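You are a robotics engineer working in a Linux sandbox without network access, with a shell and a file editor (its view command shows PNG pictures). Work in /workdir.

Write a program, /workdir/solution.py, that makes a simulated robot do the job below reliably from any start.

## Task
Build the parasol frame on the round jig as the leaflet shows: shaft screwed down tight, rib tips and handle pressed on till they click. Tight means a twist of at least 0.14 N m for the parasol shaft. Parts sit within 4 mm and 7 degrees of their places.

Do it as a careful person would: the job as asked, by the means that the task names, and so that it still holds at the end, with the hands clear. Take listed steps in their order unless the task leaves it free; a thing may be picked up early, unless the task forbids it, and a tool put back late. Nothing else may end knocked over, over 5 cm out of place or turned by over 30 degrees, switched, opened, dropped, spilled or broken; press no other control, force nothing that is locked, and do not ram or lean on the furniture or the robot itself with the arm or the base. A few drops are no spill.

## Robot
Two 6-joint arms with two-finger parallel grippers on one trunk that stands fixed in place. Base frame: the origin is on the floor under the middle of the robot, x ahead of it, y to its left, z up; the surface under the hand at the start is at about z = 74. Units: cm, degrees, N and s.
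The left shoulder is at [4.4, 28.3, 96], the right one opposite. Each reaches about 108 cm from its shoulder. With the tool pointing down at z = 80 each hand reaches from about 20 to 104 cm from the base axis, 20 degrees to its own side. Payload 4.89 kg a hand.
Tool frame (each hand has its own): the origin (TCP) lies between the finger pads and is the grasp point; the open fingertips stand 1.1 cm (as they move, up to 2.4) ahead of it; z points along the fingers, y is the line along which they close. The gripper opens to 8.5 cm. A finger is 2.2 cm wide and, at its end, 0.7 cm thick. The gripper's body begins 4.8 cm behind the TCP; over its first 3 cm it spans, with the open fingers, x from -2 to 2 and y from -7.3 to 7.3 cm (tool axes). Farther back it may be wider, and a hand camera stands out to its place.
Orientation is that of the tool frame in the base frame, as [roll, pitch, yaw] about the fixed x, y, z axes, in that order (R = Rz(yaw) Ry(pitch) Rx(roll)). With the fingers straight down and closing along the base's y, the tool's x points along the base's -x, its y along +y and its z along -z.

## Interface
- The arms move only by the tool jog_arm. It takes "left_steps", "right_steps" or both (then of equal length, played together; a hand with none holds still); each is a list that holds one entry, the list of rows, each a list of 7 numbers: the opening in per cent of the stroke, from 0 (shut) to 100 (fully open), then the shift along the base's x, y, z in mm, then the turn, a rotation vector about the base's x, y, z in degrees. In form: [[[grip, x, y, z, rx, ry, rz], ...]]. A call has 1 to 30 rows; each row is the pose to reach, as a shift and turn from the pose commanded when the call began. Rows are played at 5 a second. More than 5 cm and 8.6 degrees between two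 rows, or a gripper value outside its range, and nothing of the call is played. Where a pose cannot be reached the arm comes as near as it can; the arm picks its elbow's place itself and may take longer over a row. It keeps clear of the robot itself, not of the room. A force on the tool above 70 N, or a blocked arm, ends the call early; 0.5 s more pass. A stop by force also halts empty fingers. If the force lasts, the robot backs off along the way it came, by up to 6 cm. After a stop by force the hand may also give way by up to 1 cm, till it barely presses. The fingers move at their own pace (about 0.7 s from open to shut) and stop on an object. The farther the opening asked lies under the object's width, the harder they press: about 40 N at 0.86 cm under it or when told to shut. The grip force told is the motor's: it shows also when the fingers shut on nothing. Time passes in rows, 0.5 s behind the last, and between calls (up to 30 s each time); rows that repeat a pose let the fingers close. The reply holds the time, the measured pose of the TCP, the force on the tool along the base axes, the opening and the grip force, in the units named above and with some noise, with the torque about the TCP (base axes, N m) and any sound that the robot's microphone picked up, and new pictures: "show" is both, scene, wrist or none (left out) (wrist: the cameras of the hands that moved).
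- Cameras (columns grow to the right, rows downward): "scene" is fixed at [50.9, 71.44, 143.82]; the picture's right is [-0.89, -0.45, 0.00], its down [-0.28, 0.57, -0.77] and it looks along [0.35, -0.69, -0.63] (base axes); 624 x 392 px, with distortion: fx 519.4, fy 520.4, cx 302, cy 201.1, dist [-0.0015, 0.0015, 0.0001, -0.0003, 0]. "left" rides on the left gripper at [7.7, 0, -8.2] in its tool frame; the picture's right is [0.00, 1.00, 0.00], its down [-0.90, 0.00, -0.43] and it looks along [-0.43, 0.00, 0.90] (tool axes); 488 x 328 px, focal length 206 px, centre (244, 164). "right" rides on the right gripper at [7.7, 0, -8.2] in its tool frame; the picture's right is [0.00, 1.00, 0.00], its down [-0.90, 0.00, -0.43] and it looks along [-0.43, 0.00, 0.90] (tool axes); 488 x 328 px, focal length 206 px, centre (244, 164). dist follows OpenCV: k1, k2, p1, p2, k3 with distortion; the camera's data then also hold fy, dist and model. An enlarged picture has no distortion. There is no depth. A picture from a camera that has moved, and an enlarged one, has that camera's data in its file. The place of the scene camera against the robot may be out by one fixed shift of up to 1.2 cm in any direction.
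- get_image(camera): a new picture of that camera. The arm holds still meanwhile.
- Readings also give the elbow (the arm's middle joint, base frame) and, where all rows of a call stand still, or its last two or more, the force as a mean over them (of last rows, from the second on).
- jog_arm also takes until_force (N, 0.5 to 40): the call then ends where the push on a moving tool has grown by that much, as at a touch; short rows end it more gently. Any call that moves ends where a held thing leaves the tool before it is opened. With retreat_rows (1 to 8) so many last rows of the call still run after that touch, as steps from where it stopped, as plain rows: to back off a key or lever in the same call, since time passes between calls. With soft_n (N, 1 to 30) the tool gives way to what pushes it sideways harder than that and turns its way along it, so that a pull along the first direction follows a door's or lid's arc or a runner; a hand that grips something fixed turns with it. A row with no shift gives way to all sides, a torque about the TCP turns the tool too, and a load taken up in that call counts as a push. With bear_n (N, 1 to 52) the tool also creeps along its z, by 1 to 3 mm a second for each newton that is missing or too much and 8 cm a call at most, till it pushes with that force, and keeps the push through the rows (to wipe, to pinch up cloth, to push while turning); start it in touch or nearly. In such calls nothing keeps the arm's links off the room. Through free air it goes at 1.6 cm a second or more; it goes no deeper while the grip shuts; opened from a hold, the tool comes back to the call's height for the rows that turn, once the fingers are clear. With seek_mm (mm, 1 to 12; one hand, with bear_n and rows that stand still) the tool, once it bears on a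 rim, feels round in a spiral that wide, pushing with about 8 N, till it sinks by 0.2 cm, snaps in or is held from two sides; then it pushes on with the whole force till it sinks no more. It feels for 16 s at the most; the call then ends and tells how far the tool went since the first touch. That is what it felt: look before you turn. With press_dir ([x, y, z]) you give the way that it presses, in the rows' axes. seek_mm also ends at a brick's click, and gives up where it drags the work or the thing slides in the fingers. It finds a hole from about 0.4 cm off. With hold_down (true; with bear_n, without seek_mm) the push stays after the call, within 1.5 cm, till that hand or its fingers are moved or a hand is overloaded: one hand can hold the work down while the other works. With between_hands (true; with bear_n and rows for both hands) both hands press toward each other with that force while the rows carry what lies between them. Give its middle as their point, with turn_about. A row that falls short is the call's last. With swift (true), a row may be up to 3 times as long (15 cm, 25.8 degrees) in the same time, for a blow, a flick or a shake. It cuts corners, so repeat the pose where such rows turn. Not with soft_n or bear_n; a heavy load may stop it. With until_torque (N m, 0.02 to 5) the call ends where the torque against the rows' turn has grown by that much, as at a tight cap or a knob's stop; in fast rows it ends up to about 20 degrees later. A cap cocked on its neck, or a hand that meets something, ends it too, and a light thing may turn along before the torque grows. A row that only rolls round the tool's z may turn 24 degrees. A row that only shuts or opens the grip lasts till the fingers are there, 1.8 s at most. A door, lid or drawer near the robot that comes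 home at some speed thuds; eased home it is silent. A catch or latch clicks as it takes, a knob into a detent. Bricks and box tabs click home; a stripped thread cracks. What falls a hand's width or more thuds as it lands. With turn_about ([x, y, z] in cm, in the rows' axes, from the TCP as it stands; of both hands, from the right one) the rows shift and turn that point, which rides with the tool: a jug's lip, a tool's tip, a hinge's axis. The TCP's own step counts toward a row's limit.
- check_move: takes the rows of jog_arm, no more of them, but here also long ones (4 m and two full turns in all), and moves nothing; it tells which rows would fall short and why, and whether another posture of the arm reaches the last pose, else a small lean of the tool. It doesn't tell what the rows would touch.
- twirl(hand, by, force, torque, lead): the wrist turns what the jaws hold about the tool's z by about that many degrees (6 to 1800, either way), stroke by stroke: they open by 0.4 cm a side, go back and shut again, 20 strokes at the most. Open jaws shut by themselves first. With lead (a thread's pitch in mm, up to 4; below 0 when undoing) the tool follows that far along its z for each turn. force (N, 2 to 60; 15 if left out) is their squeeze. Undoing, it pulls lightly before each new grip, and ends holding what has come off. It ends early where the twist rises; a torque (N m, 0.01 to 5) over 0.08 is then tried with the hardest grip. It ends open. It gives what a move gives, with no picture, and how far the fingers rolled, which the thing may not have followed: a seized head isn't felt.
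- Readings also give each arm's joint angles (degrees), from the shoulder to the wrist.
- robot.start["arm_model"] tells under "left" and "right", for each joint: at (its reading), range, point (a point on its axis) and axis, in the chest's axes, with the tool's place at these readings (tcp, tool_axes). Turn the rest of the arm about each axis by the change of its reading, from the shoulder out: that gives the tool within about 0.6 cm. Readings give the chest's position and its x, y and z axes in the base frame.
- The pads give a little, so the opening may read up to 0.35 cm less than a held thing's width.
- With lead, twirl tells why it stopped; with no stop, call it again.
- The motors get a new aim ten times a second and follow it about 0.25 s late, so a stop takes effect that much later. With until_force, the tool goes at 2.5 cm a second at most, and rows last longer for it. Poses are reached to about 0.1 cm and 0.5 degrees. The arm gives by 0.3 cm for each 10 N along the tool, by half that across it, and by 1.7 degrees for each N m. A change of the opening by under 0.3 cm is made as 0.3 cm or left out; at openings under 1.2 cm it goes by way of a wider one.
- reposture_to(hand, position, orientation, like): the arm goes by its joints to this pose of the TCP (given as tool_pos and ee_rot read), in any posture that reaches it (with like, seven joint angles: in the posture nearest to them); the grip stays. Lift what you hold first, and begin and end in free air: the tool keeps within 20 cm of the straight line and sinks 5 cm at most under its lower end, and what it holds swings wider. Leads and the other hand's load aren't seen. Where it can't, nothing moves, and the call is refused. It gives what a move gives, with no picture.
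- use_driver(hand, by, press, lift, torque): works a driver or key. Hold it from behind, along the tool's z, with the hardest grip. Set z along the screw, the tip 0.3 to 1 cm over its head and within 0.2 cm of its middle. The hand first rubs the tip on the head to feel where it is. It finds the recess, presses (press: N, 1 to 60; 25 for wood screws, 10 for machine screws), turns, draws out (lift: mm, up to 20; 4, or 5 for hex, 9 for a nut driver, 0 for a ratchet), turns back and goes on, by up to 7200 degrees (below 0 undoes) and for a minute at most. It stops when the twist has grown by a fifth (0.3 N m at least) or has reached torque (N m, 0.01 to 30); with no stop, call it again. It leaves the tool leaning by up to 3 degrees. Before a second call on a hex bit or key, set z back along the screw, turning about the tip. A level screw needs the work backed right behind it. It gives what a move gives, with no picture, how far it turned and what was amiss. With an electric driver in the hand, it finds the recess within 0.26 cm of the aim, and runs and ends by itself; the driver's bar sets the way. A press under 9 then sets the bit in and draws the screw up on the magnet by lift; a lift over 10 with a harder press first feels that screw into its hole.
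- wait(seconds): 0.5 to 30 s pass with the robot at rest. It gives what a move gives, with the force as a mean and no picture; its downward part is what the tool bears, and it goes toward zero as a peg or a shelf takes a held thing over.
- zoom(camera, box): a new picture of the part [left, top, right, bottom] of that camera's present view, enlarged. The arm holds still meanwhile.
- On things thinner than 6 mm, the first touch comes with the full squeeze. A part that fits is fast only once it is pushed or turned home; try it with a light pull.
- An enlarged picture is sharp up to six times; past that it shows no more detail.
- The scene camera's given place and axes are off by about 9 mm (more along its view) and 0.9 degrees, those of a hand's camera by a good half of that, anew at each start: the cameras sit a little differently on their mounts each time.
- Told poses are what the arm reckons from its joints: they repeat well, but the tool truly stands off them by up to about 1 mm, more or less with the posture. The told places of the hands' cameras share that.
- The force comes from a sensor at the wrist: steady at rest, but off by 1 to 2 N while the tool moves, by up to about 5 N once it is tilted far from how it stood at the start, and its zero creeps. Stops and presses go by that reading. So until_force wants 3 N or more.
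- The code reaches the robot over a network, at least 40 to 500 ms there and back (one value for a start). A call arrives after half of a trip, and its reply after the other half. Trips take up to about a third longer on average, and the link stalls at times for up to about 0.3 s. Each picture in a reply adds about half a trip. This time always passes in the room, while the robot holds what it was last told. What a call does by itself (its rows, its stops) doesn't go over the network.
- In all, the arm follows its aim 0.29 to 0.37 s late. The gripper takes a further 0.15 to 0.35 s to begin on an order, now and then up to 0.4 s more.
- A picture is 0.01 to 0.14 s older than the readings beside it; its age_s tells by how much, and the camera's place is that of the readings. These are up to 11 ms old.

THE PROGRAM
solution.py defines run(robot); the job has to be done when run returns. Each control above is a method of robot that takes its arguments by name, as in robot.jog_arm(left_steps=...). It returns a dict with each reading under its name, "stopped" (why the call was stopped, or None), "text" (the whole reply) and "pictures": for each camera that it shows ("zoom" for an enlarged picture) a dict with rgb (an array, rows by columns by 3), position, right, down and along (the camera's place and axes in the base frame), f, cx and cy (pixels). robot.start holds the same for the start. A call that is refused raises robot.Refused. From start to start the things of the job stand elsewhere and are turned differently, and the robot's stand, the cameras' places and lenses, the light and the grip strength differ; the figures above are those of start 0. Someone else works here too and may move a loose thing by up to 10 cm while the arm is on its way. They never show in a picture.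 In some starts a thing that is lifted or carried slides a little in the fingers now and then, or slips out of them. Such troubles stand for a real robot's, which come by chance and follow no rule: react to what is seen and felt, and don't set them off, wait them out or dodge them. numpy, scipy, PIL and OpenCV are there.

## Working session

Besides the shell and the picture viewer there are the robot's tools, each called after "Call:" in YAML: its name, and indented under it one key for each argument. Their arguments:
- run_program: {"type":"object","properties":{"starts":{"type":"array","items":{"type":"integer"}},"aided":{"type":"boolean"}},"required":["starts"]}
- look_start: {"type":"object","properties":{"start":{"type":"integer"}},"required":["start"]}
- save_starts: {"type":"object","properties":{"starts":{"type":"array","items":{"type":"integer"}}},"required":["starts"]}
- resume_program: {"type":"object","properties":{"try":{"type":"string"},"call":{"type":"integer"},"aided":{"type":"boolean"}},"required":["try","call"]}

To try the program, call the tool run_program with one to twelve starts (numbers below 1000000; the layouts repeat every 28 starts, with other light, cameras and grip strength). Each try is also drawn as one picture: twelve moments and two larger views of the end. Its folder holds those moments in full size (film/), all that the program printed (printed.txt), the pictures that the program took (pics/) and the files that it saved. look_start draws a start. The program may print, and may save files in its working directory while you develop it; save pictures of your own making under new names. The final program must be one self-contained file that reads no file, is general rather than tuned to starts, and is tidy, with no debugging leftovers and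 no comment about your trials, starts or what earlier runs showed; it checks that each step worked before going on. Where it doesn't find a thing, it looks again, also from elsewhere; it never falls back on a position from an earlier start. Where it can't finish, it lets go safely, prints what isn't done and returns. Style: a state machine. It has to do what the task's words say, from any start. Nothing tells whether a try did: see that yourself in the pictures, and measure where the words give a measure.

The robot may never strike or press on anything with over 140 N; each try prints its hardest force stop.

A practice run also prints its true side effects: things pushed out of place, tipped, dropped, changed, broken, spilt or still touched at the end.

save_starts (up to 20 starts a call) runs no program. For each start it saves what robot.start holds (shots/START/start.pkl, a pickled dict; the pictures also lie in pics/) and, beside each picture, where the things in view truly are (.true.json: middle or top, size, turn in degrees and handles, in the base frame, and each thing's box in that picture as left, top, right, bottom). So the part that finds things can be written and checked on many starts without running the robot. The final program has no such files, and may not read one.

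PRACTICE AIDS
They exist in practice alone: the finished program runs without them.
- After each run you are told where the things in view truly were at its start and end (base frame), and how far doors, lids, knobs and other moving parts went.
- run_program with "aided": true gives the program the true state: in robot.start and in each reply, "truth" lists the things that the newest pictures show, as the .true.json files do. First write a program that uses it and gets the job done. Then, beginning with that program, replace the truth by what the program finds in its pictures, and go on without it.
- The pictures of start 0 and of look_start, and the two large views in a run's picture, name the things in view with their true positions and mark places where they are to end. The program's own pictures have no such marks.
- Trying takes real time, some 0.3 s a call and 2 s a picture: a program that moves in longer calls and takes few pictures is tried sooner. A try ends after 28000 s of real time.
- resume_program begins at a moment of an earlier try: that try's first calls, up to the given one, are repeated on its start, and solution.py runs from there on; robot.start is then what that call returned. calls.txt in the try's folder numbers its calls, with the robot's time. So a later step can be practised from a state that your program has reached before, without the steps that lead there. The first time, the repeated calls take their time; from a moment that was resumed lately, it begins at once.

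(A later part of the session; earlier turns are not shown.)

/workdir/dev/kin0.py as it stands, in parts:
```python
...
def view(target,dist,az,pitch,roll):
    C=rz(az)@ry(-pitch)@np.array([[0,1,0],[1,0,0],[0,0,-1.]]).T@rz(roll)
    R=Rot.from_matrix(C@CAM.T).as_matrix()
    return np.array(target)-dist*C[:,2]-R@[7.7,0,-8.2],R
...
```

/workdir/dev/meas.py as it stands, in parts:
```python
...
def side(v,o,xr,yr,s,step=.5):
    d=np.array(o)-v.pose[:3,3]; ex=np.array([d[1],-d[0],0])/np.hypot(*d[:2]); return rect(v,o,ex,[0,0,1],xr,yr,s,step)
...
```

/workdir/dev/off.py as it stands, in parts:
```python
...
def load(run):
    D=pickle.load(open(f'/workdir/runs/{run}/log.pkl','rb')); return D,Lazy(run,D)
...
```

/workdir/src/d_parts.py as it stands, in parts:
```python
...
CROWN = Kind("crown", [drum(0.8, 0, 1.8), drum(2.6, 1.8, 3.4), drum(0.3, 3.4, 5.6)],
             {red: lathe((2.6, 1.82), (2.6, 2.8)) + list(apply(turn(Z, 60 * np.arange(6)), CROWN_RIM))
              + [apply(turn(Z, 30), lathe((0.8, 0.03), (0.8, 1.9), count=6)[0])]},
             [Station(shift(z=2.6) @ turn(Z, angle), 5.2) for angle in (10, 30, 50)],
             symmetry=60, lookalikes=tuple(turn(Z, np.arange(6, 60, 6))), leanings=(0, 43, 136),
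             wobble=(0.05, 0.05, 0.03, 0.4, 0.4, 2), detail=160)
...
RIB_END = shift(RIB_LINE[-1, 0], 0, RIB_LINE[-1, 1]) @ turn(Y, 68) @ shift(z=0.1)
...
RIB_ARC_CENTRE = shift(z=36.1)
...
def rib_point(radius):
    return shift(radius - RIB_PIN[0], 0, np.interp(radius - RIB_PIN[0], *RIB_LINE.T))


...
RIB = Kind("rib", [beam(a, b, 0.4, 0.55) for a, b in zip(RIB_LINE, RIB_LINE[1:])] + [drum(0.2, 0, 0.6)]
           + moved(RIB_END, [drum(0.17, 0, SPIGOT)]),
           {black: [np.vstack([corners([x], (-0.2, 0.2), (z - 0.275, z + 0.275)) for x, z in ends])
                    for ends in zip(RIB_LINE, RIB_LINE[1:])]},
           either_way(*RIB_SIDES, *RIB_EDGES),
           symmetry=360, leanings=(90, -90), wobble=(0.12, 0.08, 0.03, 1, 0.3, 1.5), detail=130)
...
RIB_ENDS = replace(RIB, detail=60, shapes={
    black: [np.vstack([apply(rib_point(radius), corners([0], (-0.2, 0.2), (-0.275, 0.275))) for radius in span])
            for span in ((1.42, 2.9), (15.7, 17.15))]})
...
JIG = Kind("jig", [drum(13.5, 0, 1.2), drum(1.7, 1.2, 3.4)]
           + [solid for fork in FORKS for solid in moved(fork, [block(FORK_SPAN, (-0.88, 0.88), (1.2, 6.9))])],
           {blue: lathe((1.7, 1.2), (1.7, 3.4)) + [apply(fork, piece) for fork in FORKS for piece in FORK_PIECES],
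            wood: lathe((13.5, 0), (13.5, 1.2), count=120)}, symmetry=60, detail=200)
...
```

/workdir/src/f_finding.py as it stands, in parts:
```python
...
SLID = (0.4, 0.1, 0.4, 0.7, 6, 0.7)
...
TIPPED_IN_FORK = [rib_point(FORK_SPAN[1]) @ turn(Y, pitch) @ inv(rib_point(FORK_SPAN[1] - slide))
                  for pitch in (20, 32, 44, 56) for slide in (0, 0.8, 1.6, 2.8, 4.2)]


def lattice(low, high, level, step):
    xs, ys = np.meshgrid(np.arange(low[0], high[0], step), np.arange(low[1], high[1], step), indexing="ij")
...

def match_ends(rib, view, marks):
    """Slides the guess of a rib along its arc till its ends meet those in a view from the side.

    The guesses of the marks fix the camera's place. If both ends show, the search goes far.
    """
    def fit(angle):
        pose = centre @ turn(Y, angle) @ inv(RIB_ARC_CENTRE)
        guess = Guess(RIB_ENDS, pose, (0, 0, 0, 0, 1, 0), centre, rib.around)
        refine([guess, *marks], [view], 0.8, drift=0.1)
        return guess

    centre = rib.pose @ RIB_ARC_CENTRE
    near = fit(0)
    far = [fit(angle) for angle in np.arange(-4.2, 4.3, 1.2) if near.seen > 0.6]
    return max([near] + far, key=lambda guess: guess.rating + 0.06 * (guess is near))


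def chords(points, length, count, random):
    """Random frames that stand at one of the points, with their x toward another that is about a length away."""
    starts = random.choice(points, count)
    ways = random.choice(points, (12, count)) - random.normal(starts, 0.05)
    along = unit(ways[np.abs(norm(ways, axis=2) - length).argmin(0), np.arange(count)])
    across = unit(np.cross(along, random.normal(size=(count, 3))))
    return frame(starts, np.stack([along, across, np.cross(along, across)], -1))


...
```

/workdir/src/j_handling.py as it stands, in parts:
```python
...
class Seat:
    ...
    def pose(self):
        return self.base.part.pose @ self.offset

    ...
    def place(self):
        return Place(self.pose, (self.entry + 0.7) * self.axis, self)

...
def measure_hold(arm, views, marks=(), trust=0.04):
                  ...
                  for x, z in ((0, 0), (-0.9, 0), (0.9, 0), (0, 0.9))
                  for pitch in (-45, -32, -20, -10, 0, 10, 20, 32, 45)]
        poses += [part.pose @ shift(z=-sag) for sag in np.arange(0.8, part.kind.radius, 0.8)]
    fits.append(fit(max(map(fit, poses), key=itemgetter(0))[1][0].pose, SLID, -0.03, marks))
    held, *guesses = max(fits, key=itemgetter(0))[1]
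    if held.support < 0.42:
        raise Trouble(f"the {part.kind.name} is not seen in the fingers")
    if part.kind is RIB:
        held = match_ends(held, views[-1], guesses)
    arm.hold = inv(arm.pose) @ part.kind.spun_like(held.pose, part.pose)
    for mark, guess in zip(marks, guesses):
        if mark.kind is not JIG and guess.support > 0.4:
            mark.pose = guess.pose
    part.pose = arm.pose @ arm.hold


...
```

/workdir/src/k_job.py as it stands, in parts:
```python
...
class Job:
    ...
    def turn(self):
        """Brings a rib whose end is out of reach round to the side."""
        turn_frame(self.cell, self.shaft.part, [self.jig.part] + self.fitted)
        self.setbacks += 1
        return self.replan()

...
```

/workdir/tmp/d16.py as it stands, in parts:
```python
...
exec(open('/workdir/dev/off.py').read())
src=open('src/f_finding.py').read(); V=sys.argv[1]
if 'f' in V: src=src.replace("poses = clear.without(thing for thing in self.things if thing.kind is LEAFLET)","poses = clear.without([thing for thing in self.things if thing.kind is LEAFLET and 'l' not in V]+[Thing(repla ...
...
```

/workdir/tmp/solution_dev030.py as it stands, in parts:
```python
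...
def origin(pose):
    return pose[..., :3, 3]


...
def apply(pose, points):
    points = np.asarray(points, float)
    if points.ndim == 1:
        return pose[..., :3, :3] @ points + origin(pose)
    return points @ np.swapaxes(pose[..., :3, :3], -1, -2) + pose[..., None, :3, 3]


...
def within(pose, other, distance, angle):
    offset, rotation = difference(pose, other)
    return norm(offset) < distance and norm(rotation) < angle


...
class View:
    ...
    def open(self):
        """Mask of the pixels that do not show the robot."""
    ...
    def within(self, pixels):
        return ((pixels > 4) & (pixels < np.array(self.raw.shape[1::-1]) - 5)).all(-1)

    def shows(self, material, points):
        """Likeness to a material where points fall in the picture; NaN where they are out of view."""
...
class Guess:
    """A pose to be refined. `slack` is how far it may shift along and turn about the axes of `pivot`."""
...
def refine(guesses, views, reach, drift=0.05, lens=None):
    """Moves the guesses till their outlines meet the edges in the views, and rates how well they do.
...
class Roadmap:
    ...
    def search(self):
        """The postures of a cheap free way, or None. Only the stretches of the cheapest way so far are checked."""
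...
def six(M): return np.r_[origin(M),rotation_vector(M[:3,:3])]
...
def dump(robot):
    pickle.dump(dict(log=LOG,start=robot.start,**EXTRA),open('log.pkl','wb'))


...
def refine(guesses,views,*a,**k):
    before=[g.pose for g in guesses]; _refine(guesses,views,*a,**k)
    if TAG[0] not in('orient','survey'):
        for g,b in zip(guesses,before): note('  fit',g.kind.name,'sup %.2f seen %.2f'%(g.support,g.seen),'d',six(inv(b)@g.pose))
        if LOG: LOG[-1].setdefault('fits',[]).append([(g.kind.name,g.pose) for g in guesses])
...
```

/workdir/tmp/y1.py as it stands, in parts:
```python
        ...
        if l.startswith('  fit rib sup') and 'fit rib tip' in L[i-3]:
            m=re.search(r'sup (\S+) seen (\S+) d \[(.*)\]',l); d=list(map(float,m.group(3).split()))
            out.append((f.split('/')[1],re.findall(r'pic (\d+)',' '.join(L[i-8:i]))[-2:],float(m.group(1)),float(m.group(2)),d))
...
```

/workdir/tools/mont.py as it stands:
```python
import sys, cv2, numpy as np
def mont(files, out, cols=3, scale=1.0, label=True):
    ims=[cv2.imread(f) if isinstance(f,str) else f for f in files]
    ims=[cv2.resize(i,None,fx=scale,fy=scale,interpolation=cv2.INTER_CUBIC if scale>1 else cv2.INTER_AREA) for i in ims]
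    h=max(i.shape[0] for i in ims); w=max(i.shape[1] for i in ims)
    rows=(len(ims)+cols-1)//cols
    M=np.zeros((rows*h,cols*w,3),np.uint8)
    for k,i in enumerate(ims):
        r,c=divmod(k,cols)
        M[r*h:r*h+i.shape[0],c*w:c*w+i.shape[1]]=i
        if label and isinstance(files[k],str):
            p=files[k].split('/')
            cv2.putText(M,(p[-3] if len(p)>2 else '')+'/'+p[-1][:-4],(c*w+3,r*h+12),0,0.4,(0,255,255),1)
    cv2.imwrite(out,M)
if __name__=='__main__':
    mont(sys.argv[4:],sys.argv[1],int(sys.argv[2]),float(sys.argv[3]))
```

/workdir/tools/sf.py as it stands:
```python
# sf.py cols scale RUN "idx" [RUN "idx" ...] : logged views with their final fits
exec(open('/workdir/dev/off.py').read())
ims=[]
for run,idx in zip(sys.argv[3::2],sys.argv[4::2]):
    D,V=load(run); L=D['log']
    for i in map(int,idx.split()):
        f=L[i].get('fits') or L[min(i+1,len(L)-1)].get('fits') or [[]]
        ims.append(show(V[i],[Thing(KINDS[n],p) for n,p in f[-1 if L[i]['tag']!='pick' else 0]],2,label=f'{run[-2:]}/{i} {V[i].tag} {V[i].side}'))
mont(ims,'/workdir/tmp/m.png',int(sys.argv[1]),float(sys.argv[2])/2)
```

```bash
cd /workdir; grep -nE '^[A-Z_]+ call|!!|leg' runs/040_start132/trace.txt | grep -vE 'PLAN|HOVER' | cut -c1-110 | sed -n 1,75p
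```

```text
1:ORIENT call 0 t 0.0
51:SURVEY call 49 t 132.1
89:MAKE_ROOM call 86 t 217.6
96:SURVEY call 92 t 264.8
129:  leg right crown w 5.2 c 0.0 lean 30.0 30.0 [ 78.4  -54.03  73.94] [82.14 -4.01 75.55]
130:PICK call 123 t 323.2
148:INSERT call 129 t 366.9
163:CHECK call 138 t 409.1
170:  leg right rib w 0.4 c 0 lean 20.0 20.0 [64.53 26.06 75.35] [82.14 -5.81 77.8 ]
171:PICK call 142 t 413.1
191:INSERT call 155 t 464.6
207:CHECK call 164 t 492.0
214:  leg right rib w 0.4 c 0 lean 10.0 10.0 [65.15 23.03 75.35] [83.7  -3.11 77.8 ]
215:PICK call 168 t 496.0
235:INSERT call 181 t 543.6
250:CHECK call 189 t 567.6
257:  leg right rib w 0.4 c 0 lean 10.0 10.0 [66.41 16.91 75.36] [80.58 -3.11 77.8 ]
258:PICK call 193 t 571.6
281:INSERT call 209 t 616.1
298:CHECK call 219 t 645.1
305:  leg right rib w 0.4 c 0 lean 10.0 10.0 [65.79 19.97 75.36] [83.7  -4.91 77.8 ]
306:PICK call 223 t 649.1
325:INSERT call 235 t 696.0
339:CHECK call 242 t 721.0
346:  leg left rib w 0.4 c 0 lean 0.0 0.0 [63.28 32.17 75.34] [82.14 -2.21 77.8 ]
347:PICK call 246 t 725.0
369:INSERT call 261 t 774.7
385:CHECK call 270 t 800.5
392:  leg left rib w 0.4 c 0 lean 0.0 0.0 [63.89 29.12 75.34] [80.58 -4.91 77.8 ]
393:PICK call 274 t 804.4
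417:INSERT call 289 t 862.0
431:CHECK call 296 t 882.7
437:SURVEY call 300 t 886.7
470:  leg right keeper disc w 4.8 c 0.8 lean 0.0 1.0 [ 88.81 -19.73  73.91] [82.16 -4.02 79.  ]
471:PICK call 331 t 951.3
481:INSERT call 338 t 990.0
497:CHECK call 347 t 1024.4
504:  leg right shaft w 1.0 c 0.5 lean 10.0 10.0 [ 90.05 -45.45  74.36] [82.26 -4.04 79.89]
505:PICK call 351 t 1028.4
523:INSERT call 362 t 1072.8
539:CHECK call 371 t 1099.8
546:SCREW call 375 t 1103.8
693:  leg right runner w 2.35 c 0.0 lean 30.0 29.0 [ 75.76 -38.53  74.02] [82.2  -3.96 83.87]
694:PICK call 520 t 1420.7
704:INSERT call 527 t 1440.7
722:CHECK call 537 t 1484.3
729:  leg right handle w 2.95 c 0.3 lean 3.0 90.0 [ 90.67 -29.35  75.25] [82.18 -4.08 92.47]
730:PICK call 541 t 1488.3
739:INSERT call 547 t 1507.8
741:  !! the right arm stopped on its way: stopped in row 8 (right hand): the held thing left the tool; the co
742:RECOVER call 548 t 1512.8
744:SURVEY call 549 t 1514.6
789:  leg right handle w 2.95 c 0.0 lean 17.0 70.0 [ 92.36 -21.57  75.19] [82.18 -4.08 92.47]
790:PICK call 591 t 1599.8
801:INSERT call 599 t 1640.1
818:PRESS call 608 t 1673.4
832:CHECK call 620 t 1691.2
839:  leg right rib tip w 2.55 c 1.3 lean 1.0 1.0 [ 67.15 -35.2   75.25] [ 78.86 -32.9   74.43]
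840:PICK call 624 t 1695.6
853:SET_DOWN call 634 t 1725.5
860:  leg right rib tip w 1.0 c 0.8 lean 1.0 26.0 [ 78.87 -32.94  74.43] [ 97.14 -12.51  82.25]
861:PICK call 639 t 1740.9
871:INSERT call 645 t 1756.1
885:PRESS call 651 t 1782.3
898:CHECK call 663 t 1799.3
905:  leg right rib tip w 2.55 c 1.3 lean 1.0 1.0 [ 66.74 -32.1   75.22] [ 74.4  -23.36  74.43]
906:PICK call 667 t 1803.7
918:SET_DOWN call 676 t 1831.8
925:  leg left rib tip w 1.0 c 1.5 lean 21.0 44.0 [ 74.47 -23.36  74.43] [97.    4.73 82.24]
926:PICK call 681 t 1847.5
938:INSERT call 689 t 1871.5
958:PRESS call 701 t 1924.8
971:CHECK call 713 t 1941.7
978:  leg right rib tip w 2.55 c 1.3 lean 1.0 1.0 [ 67.53 -38.28  75.22] [ 79.17 -42.77  74.43]
979:PICK call 717 t 1946.0
```

```bash
cd /workdir; tools/tr 040_start132 289 300; tools/tr 040_start132 338 351;  cat tmp/d5.py
```

```text
 289 r 29 [42.05 -30.0 105.93] F [.1 .9 1.4] w 1.29 .1
INSERT call 289 t 862.0
 290 l 6 uf [75.25 -8.06 82.37] F [-.1 .2 .4] w .37 44.6
 291 zoom left pic 95
 292 r 22 [72.92 -21.49 95.44] F [-.7 2.6 3.1] w 1.29 .0
 293 zoom right pic 96
 fit rib sup .56 seen .96 d [-. -.04 . .07 .05 .04]
 fit jig sup .84 seen .25 d [ . -. . . . -.]
 fit crown sup .84 seen .89 d [.02 .01 . .08 .21 .08]
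 fit rib sup .55 seen .95 d [ .1 -.04 . .13 -.09 .05]
 fit rib sup .15 seen .42 d [-.34 . . . .54 . ]
 hold d [-.34 -.04 .01 .07 .59 .04]
 294 l 3 [75.04 -8.22 82.36] F [.5 .3 .5] w .37 44.5
 295 l 21 uf [75.02 -8.18 80.6] F [.7 .3 1.1] w .37 44.1 stopped in row 20 (left hand): the force on the tool changed by as muc
 296 l 6 [74.99 -8.17 80.69] F [.6 -.1 .6] w .37 44.2
CHECK call 296 t 882.7
 297 l 3 [74.99 -8.17 80.69] F [.4 .0 .6] w 1.29 .0
 298 l 7 [75.23 -8.13 84.89] F [-.2 .5 -.8] w 1.29 .2
 299 zoom left pic 97
 300 zoom right pic 98
 fit rib sup .48 seen 1.82 d [-.01 .04 .07 .32 -.28 .21]
SURVEY call 300 t 886.7
 338 r 9 uf [88.72 -19.62 79.58] F [-1.4 .7 1.2] w 4.71 47.8
HOVER call 338 t 990.0
INSERT call 338 t 990.0
 339 r 8 uf [92.62 -21.96 84.49] F [-.9 .0 .9] w 4.71 48.4
 340 r 20 uf [82.64 -4.78 86.14] F [-.9 .9 .7] w 4.71 48.2
 341 r 11 uf [82.16 -3.96 84.09] F [-1.0 -.1 1.4] w 4.71 48.5
 342 zoom right pic 118
 343 l 25 [83.69 12.75 92.51] F [-.3 2.7 2.9] w 1.29 .0
 344 zoom left pic 119
 fit keeper disc sup .86 seen 1.28 d [-.05 -.05 .03 -.21 -.52 . ]
 fit jig sup .62 seen .25 d [ . -.01 . . . . ]
 fit crown sup .87 seen 1.15 d [ .03 .08 -.01 -.35 -.1 .14]
 fit keeper disc sup .88 seen 1.27 d [-.2 -.04 .08 -.32 -.4 -. ]
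 fit keeper disc sup .88 seen 1.27 d [-.04 -.02 -.06 -.16 -.01 . ]
 hold d [-.05 -.05 .03 -.21 -.52 . ]
 345 r 3 [82.3 -4.01 84.06] F [-1.2 .6 .3] w 4.67 48.6
 346 r 23 uf [82.34 -4.02 81.55] F [-.9 -.1 2.3] w 4.67 47.8
 347 r 8 uf [82.36 -4.02 81.17] F [.1 -.1 3.1] w 4.67 47.6 stopped in row 8 (right hand): the force on the tool changed by as muc
CHECK call 347 t 1024.4
 348 r 3 [82.36 -4.03 81.17] F [-.5 -.3 2.4] w 5.68 .2
 349 r 7 [82.39 -4.01 85.32] F [-.3 -.1 1.8] w 5.68 .0
 350 zoom left pic 120
 351 zoom right pic 121
 fit keeper disc sup .99 seen 1.94 d [-.13 .07 .1 .7 .23 . ]
PLAN call 351 t 1028.4
 leg right shaft w 1.0 c .5 lean 10.0 10.0 [ 90.05 -45.45 74.36] [82.26 -4.04 79.89]
PICK call 351 t 1028.4
exec(open('/workdir/dev/off.py').read())
run=sys.argv[1]; a,b=int(sys.argv[2]),int(sys.argv[3]); m=np.array(eval(sys.argv[4]),float)
D,L=load(run)
idx=[i for i,l in enumerate(D['log']) if a<l['call']<=b]
vs=[(i,L[i]) for i in idx]
vs=[(i,v) for i,v in vs if np.isfinite(v.shows(green,m+ring(3,0,8))).mean()>.7]
vs.sort(key=lambda x:x[1].grain(m))
mont([show(v,[],2,label=f'{i} {v.tag} {v.call}') for i,v in vs[:int(sys.argv[5])]],'/workdir/tmp/m.png',3,.62)
```

```bash
cd /workdir; python3 tools/sf.py 3 1.0 040_start132 "95 96 97 98 119 121"
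```

```text
(no output)
```

View /workdir/tmp/m.png

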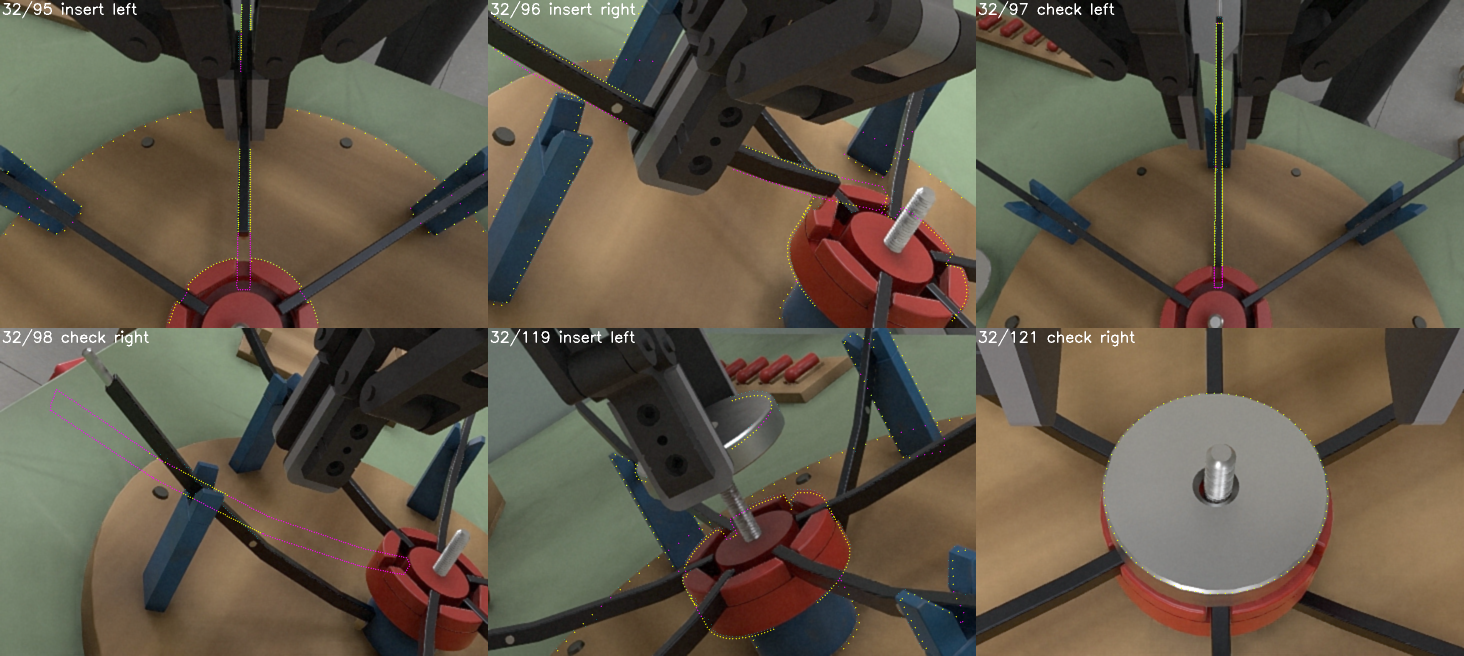

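```bash
cd /workdir; tools/tr 040_start132 276 289 | cut -c1-110; cat tmp/h6.py; python3 tools/sf.py 3 0.9 040_start132 "92 93 94"
```

```text
 276 l 8 [84.21 12.66 91.63] F [-.4 -.1 -1.4] w 1.29 .0
 277 l 15 [68.55 30.16 82.02] F [.2 .2 .3] w 1.29 .0
 278 zoom left pic 92
 fit rib sup .96 seen .80 d [ .12 -.23 -. -.01 -. .49]
 279 l 12 uf [68.79 29.85 77.76] F [-.3 -.4 .4] w 1.29 .0
 280 l 3 [68.75 29.94 77.76] F [-.1 -.3 .3] w 1.29 .1
 281 l 3 [68.75 29.94 77.76] F [-.2 -.1 .4] w .37 44.4
 282 l 9 uf [68.72 29.91 81.27] F [-.4 .2 -.7] w .37 43.9
HOVER call 282 t 825.9
 283 l 12 uf [74.26 16.48 84.83] F [-.3 .9 -.4] w .37 44.1
 284 l 7 uf [78.31 14.25 85.75] F [-.6 1.0 -.5] w .37 44.3
 285 l 19 uf [76.46 -7.32 86.05] F [.4 .4 -.4] w .37 44.7
 286 zoom left pic 93
 287 r 29 [71.64 -20.1 91.11] F [.2 1.9 2.8] w 1.29 .1
 288 zoom right pic 94
 fit rib sup .90 seen 1.05 d [-. -.02 .02 .09 .05 .02]
 fit rib sup .90 seen 1.05 d [ .01 -.01 .14 .17 .07 .04]
 fit rib sup .49 seen 1.00 d [ .6 -. . -. -.95 -. ]
 hold d [-1.45 -.02 .05 .09 2.34 .03]
PLAN call 288 t 854.5
HOVER call 288 t 854.5
 289 r 29 [42.05 -30.0 105.93] F [.1 .9 1.4] w 1.29 .1
INSERT call 289 t 862.0
# end fits on logged holds
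exec(open('/workdir/dev/off.py').read())
import re
CENTRE=RIB_ARC_CENTRE
def slide(s): return about(origin(CENTRE),turn(Y,-np.degrees(s/36)))
def piece(a,b): return np.vstack([apply(rib_point(r),corners([0],(-.2,.2),(-.275,.275))) for r in(a,b)])
ENDS=replace(RIB,shapes={black:[piece(1.42,2.9),piece(15.7,17.15)]},detail=60)
def ends(pose,v,marks,things):
    sc=lambda *w:[s for t in things if t not in w for s in t.solids]
    part=min((t for t in things if t.kind is RIB),key=lambda t:norm(t.middle-apply(pose,RIB.middle)))
    return match_ends(Guess(RIB,pose,SLID,around=sc(part)),v,[Guess(m.kind,m.pose,m.kind.wobble,m.pose,sc(m)) for m in marks])
out=[]
for run in sys.argv[2:]:
    run=run.split('/')[-1]
    D,V=load(run); L=D['log']; T=open(f'/workdir/runs/{run}/trace.txt').read()
    for i in range(len(L)-1):
        if L[i]['tag'] in('hover','offer','inspect') and L[i+1]['tag']==L[i]['tag'] and 'fits' not in L[i] and L[i+1].get('fits') and L[i+1]['fits'][0][0][0]=='rib':
            v=V[i+1]; logged=L[i+1]['fits'][-1][0][1]
            marks=[t for t in v.things if t.kind in(JIG,CROWN)] if L[i]['tag']=='insert' else []
            gs=[ends(logged@slide(s),v,marks,v.things) for s in(0,-1.5,.7,1.6)]
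            rest=T[T.index(f'pic {i+1}\n'):]; rest=re.split(r'\n[A-Z]| zoom ',rest)[0]
            n=len(re.findall(r' 2\d uf ',rest))
            out.append((run,i,L[i]['tag'],np.array([origin(inv(logged)@g.pose)[0] for g in gs]),gs[0].support,gs[0].seen,n))
pickle.dump(out,open(sys.argv[1],'wb'))
```

View /workdir/tmp/m.png

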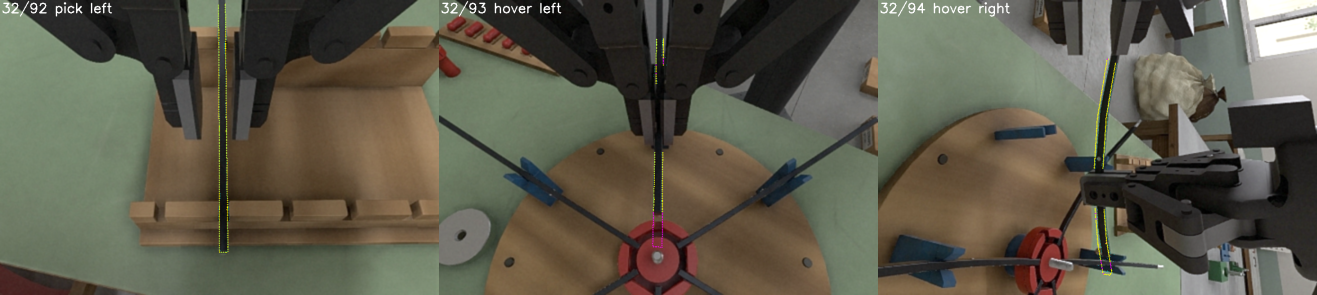

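```bash
cd /workdir; cat > tmp/h7.py <<'E'
# candidates of end fits on logged good holds
exec(open('/workdir/dev/off.py').read())
import re,os
out=[]
runs=sorted(os.path.basename(r) for p in sys.argv[2:] for r in glob.glob('/workdir/runs/'+p))
for run in runs:
    D,V=load(run); L=D['log']; T=open(f'/workdir/runs/{run}/trace.txt').read()
    for i in range(3,len(L)-1):
        if L[i]['tag']=='insert' and L[i].get('fits') and L[i]['fits'][0][0][0]=='rib':
            rest=T[T.index(f'pic {i}\n'):]; a=re.split(r'\n(?=[A-Z])',rest)
            if ' zoom ' in a[0] or len(re.findall(r' 2\d uf ',a[0]))!=1 or not a[1].startswith('CHECK') or '!!' in a[1]: continue
            if float(re.search(r'sup (\S+)',a[1]).group(1))<.6: continue
            own=V[i-1]; hold=inv(getattr(own.cell,own.side).pose)@min((t for t in V[i+1].things if t.kind is RIB),key=lambda t:norm(origin(t.pose)-origin(L[i]['fits'][0][0][1]))).pose
            best=L[i]['fits'][-1][0][1] if run[:3]>='039' else L[i]['fits'][0][0][1]
            hold=inv(getattr(own.cell,own.side).pose)@best
            for j in [i]+([i-2] if L[i-2]['tag']=='hover' else []):
                vs=[V[j-1],V[j]]; pose=getattr(vs[0].cell,vs[0].side).pose@hold; things=vs[1].things
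                sc=lambda *w:[s for t in things if t not in w for s in t.solids]
                part=min((t for t in things if t.kind is RIB),key=lambda t:norm(t.middle-apply(pose,RIB.middle)))
                marks=[t for t in things if t.kind in(JIG,CROWN)] if j==i else []
                if not within(pose,L[j]['fits'][0][0][1],.5,2): continue
                centre=pose@RIB_ARC_CENTRE; R={}
                for name,views in(('side',vs[1:]),('both',vs)):
                    r=[]
                    for ang in (0,-3.6,-2.4,-1.2,-.6,.6,1.2,2.4,3.6):
                        g=Guess(RIB_ENDS,centre@turn(Y,ang)@inv(RIB_ARC_CENTRE),(0,0,0,0,1,0),centre,sc(part))
                        refine([g]+[Guess(m.kind,m.pose,m.kind.wobble,m.pose,sc(m)) for m in marks],views,.8,drift=.1)
                        r.append((origin(inv(pose)@g.pose)[0],g.support,g.seen))
                    R[name]=np.array(r)
                out.append((run,j,L[j]['tag'],R))
    pickle.dump(out,open(sys.argv[1],'wb'))
E
(OMP_NUM_THREADS=1 timeout 570 python3 tmp/h7.py tmp/a.pkl '039_*' '030_*' > tmp/a.out 2>&1 &  OMP_NUM_THREADS=1 timeout 570 python3 tmp/h7.py tmp/b.pkl '040_*' '027_*' > tmp/b.out 2>&1; wait); cat tmp/a.out tmp/b.out
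cat > tmp/h8.py <<'E'
import pickle,numpy as np
np.set_printoptions(precision=2,suppress=True,linewidth=200)
O=pickle.load(open('tmp/a.pkl','rb'))+pickle.load(open('tmp/b.pkl','rb')); print(len(O))
for tag in('hover','insert'):
  for name in('side','both'):
    A=np.array([o[3][name] for o in O if o[2]==tag]); x,sup,seen=A.transpose(2,0,1)
    for rn,rat in(('rating',sup*np.minimum(seen,1)),('sup',sup*np.minimum(seen/np.median(seen,1,keepdims=True),1))):
      for credit in(.06,.12,.2,9):
        res=[]
        for k in(0,2,3,6,7):
            r=rat.copy(); r[:,k]+=credit; res.append((np.abs(x[np.arange(len(x)),r.argmax(1)])>.3).mean())
        print(tag,len(A),name,rn,credit,np.array(res)*100)
E
python3 tmp/h8.py
```

```text
541
hover 261 side rating 0.06 [4.98 7.28 7.28 8.81 8.43]
hover 261 side rating 0.12 [ 1.15 10.34 11.88 10.73  9.58]
hover 261 side rating 0.2 [ 0.   12.26 31.8  24.52 13.03]
hover 261 side rating 9 [  0.   100.    60.54  55.56 100.  ]
hover 261 side sup 0.06 [0.   2.68 1.92 1.15 1.15]
hover 261 side sup 0.12 [0.   4.98 8.43 4.98 1.92]
hover 261 side sup 0.2 [ 0.    9.2  30.27 20.31  4.21]
hover 261 side sup 9 [  0.   100.    60.54  55.56 100.  ]
hover 261 both rating 0.06 [ 1.15  6.9  11.11  3.45  3.45]
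hover 261 both rating 0.12 [ 1.15 13.41 34.48  4.6   4.21]
hover 261 both rating 0.2 [ 1.15 30.27 50.19 14.56  8.81]
hover 261 both rating 9 [  1.15 100.    51.72  52.49 100.  ]
hover 261 both sup 0.06 [1.15 4.21 9.2  2.3  1.92]
hover 261 both sup 0.12 [ 1.15  7.66 30.27  4.21  3.07]
hover 261 both sup 0.2 [ 1.15 21.46 47.13 14.18  6.9 ]
hover 261 both sup 9 [  1.15 100.    51.72  52.49 100.  ]
insert 280 side rating 0.06 [11.07 45.71 48.93 22.5  25.36]
insert 280 side rating 0.12 [ 3.21 88.57 70.   29.29 28.57]
insert 280 side rating 0.2 [ 1.07 98.93 71.43 43.57 38.93]
insert 280 side rating 9 [  0.   100.    71.43  58.57 100.  ]
insert 280 side sup 0.06 [ 6.79 19.29 24.64 12.14 12.5 ]
insert 280 side sup 0.12 [ 2.86 38.57 42.14 14.64 14.29]
insert 280 side sup 0.2 [ 1.43 72.5  67.14 18.93 19.29]
insert 280 side sup 9 [  0.   100.    71.43  58.57 100.  ]
insert 280 both rating 0.06 [19.29 42.86 42.5  25.   27.86]
insert 280 both rating 0.12 [ 7.14 76.07 57.86 23.57 28.57]
insert 280 both rating 0.2 [ 4.64 96.43 58.57 28.93 32.5 ]
insert 280 both rating 9 [  4.64  99.64  58.57  72.86 100.  ]
insert 280 both sup 0.06 [18.93 37.14 40.71 24.64 27.14]
insert 280 both sup 0.12 [ 6.79 65.36 52.5  20.71 27.14]
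insert 280 both sup 0.2 [ 4.64 89.29 57.86 23.21 28.57]
insert 280 both sup 9 [  4.64  99.64  58.57  72.86 100.  ]
```

```bash
cd /workdir; python3 - <<'E'
s=open('tmp/h7.py').read()
a=s.index("                centre=pose@RIB_ARC"); b=s.index("                out.append(")
s=s[:a]+'''                R=prof(pose,vs)
'''+s[b:]
s=s.replace("out=[]\n",'''out=[]
ANG=np.arange(-7,7.01,.2)
def prof(pose,vs):
    P=pose@RIB_ARC_CENTRE@turn(Y,ANG)@inv(RIB_ARC_CENTRE)
    pts=apply(P,origin(np.array([rib_point(1.42),rib_point(17.15)])))
    return np.array([v.shows(black,pts).T for v in vs])
''')
s+='''
D,V=load('040_start132'); L=D['log']; own=V[93]; hold=inv(own.cell.left.pose)@L[94]['fits'][0][0][1]
for j in(94,96): out.append(('040_start132',j,L[j]['tag'],prof(V[j-1].cell.left.pose@hold,[V[j-1],V[j]])))
pickle.dump(out,open(sys.argv[1],'wb'))
'''
open('tmp/h9.py','w').write(s)
E
(OMP_NUM_THREADS=1 timeout 570 python3 tmp/h9.py tmp/c.pkl '039_*' '030_*' > tmp/a.out 2>&1 &  OMP_NUM_THREADS=1 timeout 570 python3 tmp/h9.py tmp/d.pkl '040_*' '027_*' > tmp/b.out 2>&1; wait); cat tmp/a.out tmp/b.out
cat > tmp/h10.py <<'E'
import pickle,numpy as np,cv2,warnings
warnings.simplefilter('ignore')
np.set_printoptions(precision=2,suppress=True,linewidth=200)
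O=pickle.load(open('tmp/c.pkl','rb'))[:-2]+pickle.load(open('tmp/d.pkl','rb')); print(len(O))
ANG=np.arange(-7,7.01,.2); ims=[]
for tag in('hover','insert'):
    A=np.array([o[3] for o in O if o[2]==tag])
    im=np.where(np.isnan(A)[...,None],[200,80,0],A[...,None]*np.ones(3)*255); im=np.pad(im,((0,0),(0,0),(0,0),(0,4),(0,0)),constant_values=128); ims.append(im.reshape(len(A),-1,3)[-260:])
    for w in(3,5,8):
        idx=np.arange(12,len(ANG)-12)
        lo=np.stack([A[...,idx-k] for k in range(1,w+1)]); hi=np.stack([A[...,idx+k] for k in range(1,w+1)])
        c=np.nan_to_num(lo-hi).mean(0)*np.array([1,-1])[:,None]
        for nm,sc in(('sum',c.sum((1,2))),('pos',np.maximum(c,0).sum((1,2))),('side',c[:,1].sum(1))):
            e=np.abs(ANG[idx][sc.argmax(1)])*.63; near=sc[:,np.abs(ANG[idx])<.7].max(1)
            print(tag,w,nm,'wrong %.1f%%'%(100*(e>.6).mean()),'with credit',[(100*((e>.6)&(sc.max(1)>near+cr)).mean()).round(1) for cr in(.2,.4)],'peak',np.percentile(near,[1,5,25,50]),'last',e[-1].round(2),near[-1].round(2))
cv2.imwrite('tmp/m.png',cv2.resize(np.hstack(ims).astype('u1'),None,fx=2,fy=2,interpolation=0))
E
python3 tmp/h10.py | sed 's/np.float64//g'
```

```text
543
hover 3 sum wrong 3.4% with credit [(1.9), (1.1)] peak [0.62 0.97 1.35 1.81] last 0.0 1.09
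hover 3 pos wrong 3.4% with credit [(1.9), (1.1)] peak [0.65 1.   1.39 1.82] last 0.0 1.09
hover 3 side wrong 14.1% with credit [(7.3), (4.6)] peak [0.11 0.35 0.92 1.01] last 0.88 0.33
hover 5 sum wrong 3.4% with credit [(2.7), (1.1)] peak [0.57 1.02 1.5  1.93] last 0.13 1.17
hover 5 pos wrong 3.4% with credit [(1.9), (1.1)] peak [0.67 1.02 1.54 1.93] last 0.13 1.17
hover 5 side wrong 14.1% with credit [(9.2), (3.4)] peak [0.18 0.35 0.96 1.05] last 0.76 0.37
hover 8 sum wrong 3.4% with credit [(1.5), (0.8)] peak [0.48 1.14 1.64 1.99] last 0.0 1.28
hover 8 pos wrong 3.4% with credit [(1.1), (0.4)] peak [0.65 1.14 1.65 2.  ] last 0.0 1.28
hover 8 side wrong 13.0% with credit [(8.0), (2.7)] peak [0.2  0.48 0.96 1.11] last 0.88 0.57
insert 3 sum wrong 12.8% with credit [(8.5), (3.9)] peak [0.33 0.6  1.   1.33] last 0.13 1.03
insert 3 pos wrong 13.9% with credit [(7.8), (4.3)] peak [0.4  0.64 1.   1.33] last 0.13 1.03
insert 3 side wrong 50.2% with credit [(32.0), (27.4)] peak [0.   0.   0.41 0.86] last 2.52 0.03
insert 5 sum wrong 7.8% with credit [(3.9), (1.8)] peak [0.25 0.61 1.02 1.43] last 0.13 1.02
insert 5 pos wrong 8.9% with credit [(5.0), (1.4)] peak [0.3  0.66 1.02 1.43] last 0.13 1.02
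insert 5 side wrong 41.6% with credit [(30.6), (22.4)] peak [-0.02  0.    0.41  0.83] last 2.52 0.02
insert 8 sum wrong 5.0% with credit [(3.2), (1.4)] peak [0.24 0.54 1.03 1.48] last 0.13 1.01
insert 8 pos wrong 5.7% with credit [(2.8), (1.1)] peak [0.24 0.61 1.03 1.48] last 0.13 1.01
insert 8 side wrong 30.6% with credit [(22.1), (12.5)] peak [-0.12  0.    0.38  0.82] last 2.77 0.01
```

View /workdir/tmp/m.png

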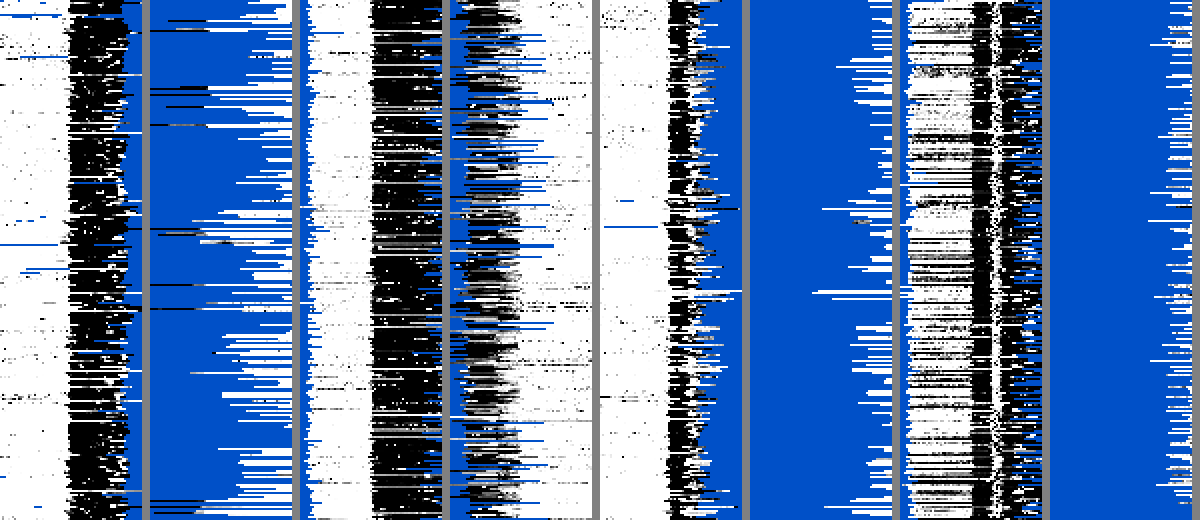

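```bash
cd /workdir; cat > tmp/h11.py <<'E'
import pickle,numpy as np,warnings
warnings.simplefilter('ignore')
np.set_printoptions(precision=2,suppress=True,linewidth=200)
O=pickle.load(open('tmp/c.pkl','rb'))[:-2]+pickle.load(open('tmp/d.pkl','rb'))
ANG=np.arange(-7,7.01,.2); idx=np.abs(ANG)<4.5; ang=ANG[idx]
for tag in('hover','insert'):
    OO=[o for o in O if o[2]==tag]; A=np.array([o[3] for o in OO])[...,idx]
    for th in(.6,.75):
      c=np.cumsum(np.nan_to_num(A-th)*np.array([1,-1])[:,None],-1)*.2
      for ws in(0,.3,.6,1):
        sc=c[:,0].sum(1)+ws*c[:,1].sum(1); row=[]
        for pull in(0,.05,.1):
          row.append(np.array([100*(np.abs(ang[(sc-pull*np.abs(ang-a0)).argmax(1)])*.63>.6).mean() for a0 in(0,-2.4,2.4)]).round(1))
        print(tag,th,ws,*row)
        if ws==.3 and th==.75:
            e=ang[(sc-.1*np.abs(ang)).argmax(1)]*.63; print([(o[0],o[1],round(float(x),1)) for o,x in zip(OO,e) if abs(x)>.5],np.percentile(e,[1,10,50,90,99]))
E
python3 tmp/h11.py
```

```text
hover 0.6 0 [16.8 16.8 16.8] [ 9.9 16.8 11.1] [ 9.5 16.8 10.7]
hover 0.6 0.3 [9.9 9.9 9.9] [ 7.6 11.1  8.8] [ 4.6 10.3  8.8]
hover 0.6 0.6 [3.4 3.4 3.4] [1.5 4.2 2.3] [0.8 5.7 2.7]
hover 0.6 1 [3.1 3.1 3.1] [1.1 4.2 1.1] [0.8 5.  0.8]
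hover 0.75 0 [18.3 18.3 18.3] [ 9.5 17.9 10.7] [ 9.5 20.2 10.7]
hover 0.75 0.3 [6.1 6.1 6.1] [2.7 7.6 5.3] [1.9 8.8 7.6]
[('030_start55', 57, -0.5), ('030_start55', 100, -0.6), ('039_start110', 100, -0.6), ('039_start110', 108, -0.5), ('039_start126', 66, -0.8), ('027_start113', 82, -0.5), ('027_start74', 41, -0.5), ('027_start74', 78, 0.9), ('040_start130', 41, -0.5), ('040_start130', 69, 0.9), ('040_start136', 48, -0.5), ('040_start139', 55, -0.5)] [-0.55 -0.38 -0.13  0.    0.38]
hover 0.75 0.6 [3.1 3.1 3.1] [1.1 5.3 1.1] [1.1 7.6 1.5]
hover 0.75 1 [3.8 3.8 3.8] [1.5 5.  1.9] [1.1 6.1 1.9]
insert 0.6 0 [15.3 15.3 15.3] [14.2 14.2 17.4] [12.8 13.9 18.9]
insert 0.6 0.3 [12.5 12.5 12.5] [11.4 11.7 14.2] [10.3 10.3 14.6]
insert 0.6 0.6 [11.7 11.7 11.7] [ 7.1 15.7 12.1] [ 6.4 18.9 13.2]
insert 0.6 1 [24.9 24.9 24.9] [20.3 21.7 24.6] [17.8 23.1 24.2]
insert 0.75 0 [12.1 12.1 12.1] [11.  11.  14.2] [ 9.3 10.7 14.9]
insert 0.75 0.3 [9.6 9.6 9.6] [ 5.  17.8  9.3] [ 2.5 20.6 10.3]
[('030_start101', 108, 0.5), ('030_start99', 84, 1.8), ('039_start110', 102, -0.5), ('039_start111', 57, 1.8), ('039_start126', 68, -0.6), ('039_start126', 75, -0.5), ('027_start114', 88, -0.5), ('027_start116', 76, 1.9), ('027_start121', 45, 1.8), ('027_start122', 105, 1.8), ('027_start74', 43, 1.9), ('040_start136', 50, -0.5), ('040_start138', 82, -0.5)] [-0.5  -0.25 -0.13  0.    1.76]
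insert 0.75 0.6 [23.1 23.1 23.1] [19.6 24.9 21.7] [17.1 28.1 19.6]
insert 0.75 1 [28.1 28.1 28.1] [26.3 30.2 26.7] [23.8 31.7 24.6]
```

```bash
cd /workdir; cat > tmp/h12.py <<'E'
import pickle,numpy as np,warnings
warnings.simplefilter('ignore')
np.set_printoptions(precision=1,suppress=True,linewidth=200)
ld=lambda n:pickle.load(open(f'tmp/{n}.pkl','rb'))
P={o[:2]:o[3] for o in ld('c')+ld('d')}; O=ld('a')+ld('b')
ANG=np.arange(-7,7.01,.2); idx=np.arange(9,len(ANG)-9)
print(O[0][3]['side'][:,0])
for tag in('hover','insert'):
    OO=[o for o in O if o[2]==tag]; x,sup,seen=np.array([o[3]['side'] for o in OO]).transpose(2,0,1); A=np.array([P[o[:2]] for o in OO])
    lo=np.stack([A[...,idx-k] for k in range(1,9)]); hi=np.stack([A[...,idx+k] for k in range(1,9)])
    c=np.maximum(np.nan_to_num(lo-hi).mean(0)*np.array([1,-1])[:,None],0).sum((1,2))
    occ=np.array([np.interp(-xx/.63,ANG[idx],cc) for xx,cc in zip(x,c)])
    for lam in(0,1,2,4):
      for credit in(.3,.45,.6):
        res=[]
        for k in(0,2,3,6,7):
            r=occ+lam*sup; r[:,k]+=credit; res.append((np.abs(x[np.arange(len(x)),r.argmax(1)])>.35).mean())
        print(tag,lam,credit,np.array(res)*100)
E
python3 tmp/h12.py
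```

```text
[-0.1  2.1  1.4  0.4  0.2 -0.1 -0.1 -1.8 -2.9]
hover 0 0.3 [ 2.7  9.2 10.3  9.6  8. ]
hover 0 0.45 [ 1.1 11.1 13.8 13.   9.6]
hover 0 0.6 [ 0.4 12.3 18.4 14.9 11.1]
hover 1 0.3 [0.4 4.6 5.7 5.4 3.8]
hover 1 0.45 [0.  5.7 9.2 6.5 4.2]
hover 1 0.6 [ 0.   6.5 13.   9.6  5. ]
hover 2 0.3 [0.  1.9 3.4 1.9 0.8]
hover 2 0.45 [0.  2.3 6.1 3.8 1.5]
hover 2 0.6 [0.  3.8 9.6 5.4 1.5]
hover 4 0.3 [0.  0.  0.8 0.  0. ]
hover 4 0.45 [0.  0.  1.1 1.1 0.4]
hover 4 0.6 [0.  0.4 3.8 2.3 0.8]
insert 0 0.3 [ 4.3  9.6 15.  12.1 12.1]
insert 0 0.45 [ 1.8 10.4 20.  12.1 14.3]
insert 0 0.6 [ 0.7 12.9 30.7 14.6 17.9]
insert 1 0.3 [2.1 6.4 9.3 5.4 5.7]
insert 1 0.45 [ 1.4  7.5 14.3  8.2  7.9]
insert 1 0.6 [ 0.7 10.  22.5 10.   9.6]
insert 2 0.3 [2.1 6.4 8.2 5.  5.4]
insert 2 0.45 [ 1.1  7.1 11.1  5.7  5.7]
insert 2 0.6 [ 1.1  9.3 18.6  6.8  5.7]
insert 4 0.3 [2.1 5.7 8.6 4.3 4.6]
insert 4 0.45 [ 2.1  6.8 10.   4.6  5. ]
insert 4 0.6 [ 2.1  7.5 13.2  5.   5. ]
```

```bash
cd /workdir; python3 - <<'E'
s=open('src/f_finding.py').read()
a=s.index('def match_ends'); b=s.index('def chords')
s=s[:a]+'''def match_ends(rib, views, marks):
    """Slides the guess of a rib along its arc till its ends meet those in the last view, which is from the side.

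    The guesses of the marks fix that camera's place. All views should show black up to the ends and not past them.
    """
    def fit(angle):
        pose = centre @ turn(Y, angle) @ inv(RIB_ARC_CENTRE)
        guess = Guess(RIB_ENDS, pose, (0, 0, 0, 0, 1, 0), centre, rib.around)
        refine([guess, *map(replace, marks)], views[-1:], 0.8, drift=0.1)
        falls = [np.subtract(*view.shows(black, apply(guess.pose, BEFORE_AND_PAST_ENDS))) for view in views]
        credit = 0 if angle else 0.12 / max(guess.seen, 0.1)
        return guess.support + np.maximum(np.nan_to_num(falls).mean(-1), 0).sum() / 4 + credit, guess

    centre = rib.pose @ RIB_ARC_CENTRE
    return max(map(fit, 1.2 * np.arange(-3, 4)), key=itemgetter(0))[1]


'''+s[b:]
s=s.replace('''for slide in (0, 0.8, 1.6, 2.8, 4.2)]
''','''for slide in (0, 0.8, 1.6, 2.8, 4.2)]
BEFORE_AND_PAST_ENDS = np.array([[apply(end, np.outer(np.linspace(0.12, 1, 8), way))
                                  for end in (rib_point(1.42) @ turn(Y, -90), RIB_END)] for way in (-Z, Z)])
''')
open('src/f_finding.py','w').write(s)
s=open('src/j_handling.py').read(); s=s.replace('match_ends(held, views[-1], guesses)','match_ends(held, views, guesses)'); open('src/j_handling.py','w').write(s)
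s=open('tmp/h7.py').read()
a=s.index("                centre=pose@RIB_ARC"); b=s.index("                out.append(")
s=s[:a]+'''                R=[origin(inv(pose)@match_ends(Guess(RIB,pose@RIB_ARC_CENTRE@turn(Y,a)@inv(RIB_ARC_CENTRE),SLID,around=sc(part)),vs,[Guess(m.kind,m.pose,m.kind.wobble,m.pose,sc(m)) for m in marks]).pose)[0] for a in(0,-2,2)]
'''+s[b:]
s+='''
for tag in('hover','insert'):
    E=np.array([o[3] for o in out if o[2]==tag]); print(tag,len(E),(np.abs(E)>.35).mean(0)*100)
print([(o[:3],np.array(o[3])) for o in out if abs(o[3][0])>.35])
D,V=load('040_start132'); L=D['log']
for j in(94,96):
    p=L[j]['fits'][0][0][1]; print(j,six(inv(p)@match_ends(Guess(RIB,p,SLID),[V[j-1],V[j]],[]).pose))
'''
open('tmp/h13.py','w').write(s)
E
(OMP_NUM_THREADS=1 timeout 570 python3 tmp/h13.py tmp/e.pkl '039_*' '030_*' > tmp/a.out 2>&1 &  OMP_NUM_THREADS=1 timeout 570 python3 tmp/h13.py tmp/f.pkl '040_*' '027_*' > tmp/b.out 2>&1; wait); cat tmp/a.out tmp/b.out
```

```text
hover 133 [0.   2.26 0.75]
insert 143 [ 0.7  15.38  3.5 ]
[(('039_start110', 88, 'insert'), array([2.63, 3.43, 1.21]))]
94 [-0.29 -0.    0.   -0.    0.45 -0.  ]
96 [ 1.67 -0.    0.04 -0.   -2.66 -0.  ]
hover 128 [0.   0.   0.78]
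insert 137 [ 0.73 21.17  7.3 ]
[(('040_start136', 50, 'insert'), array([0.44, 1.8 , 1.08]))]
94 [-0.29 -0.    0.   -0.    0.45 -0.  ]
96 [ 1.67 -0.    0.04 -0.   -2.66 -0.  ]
```

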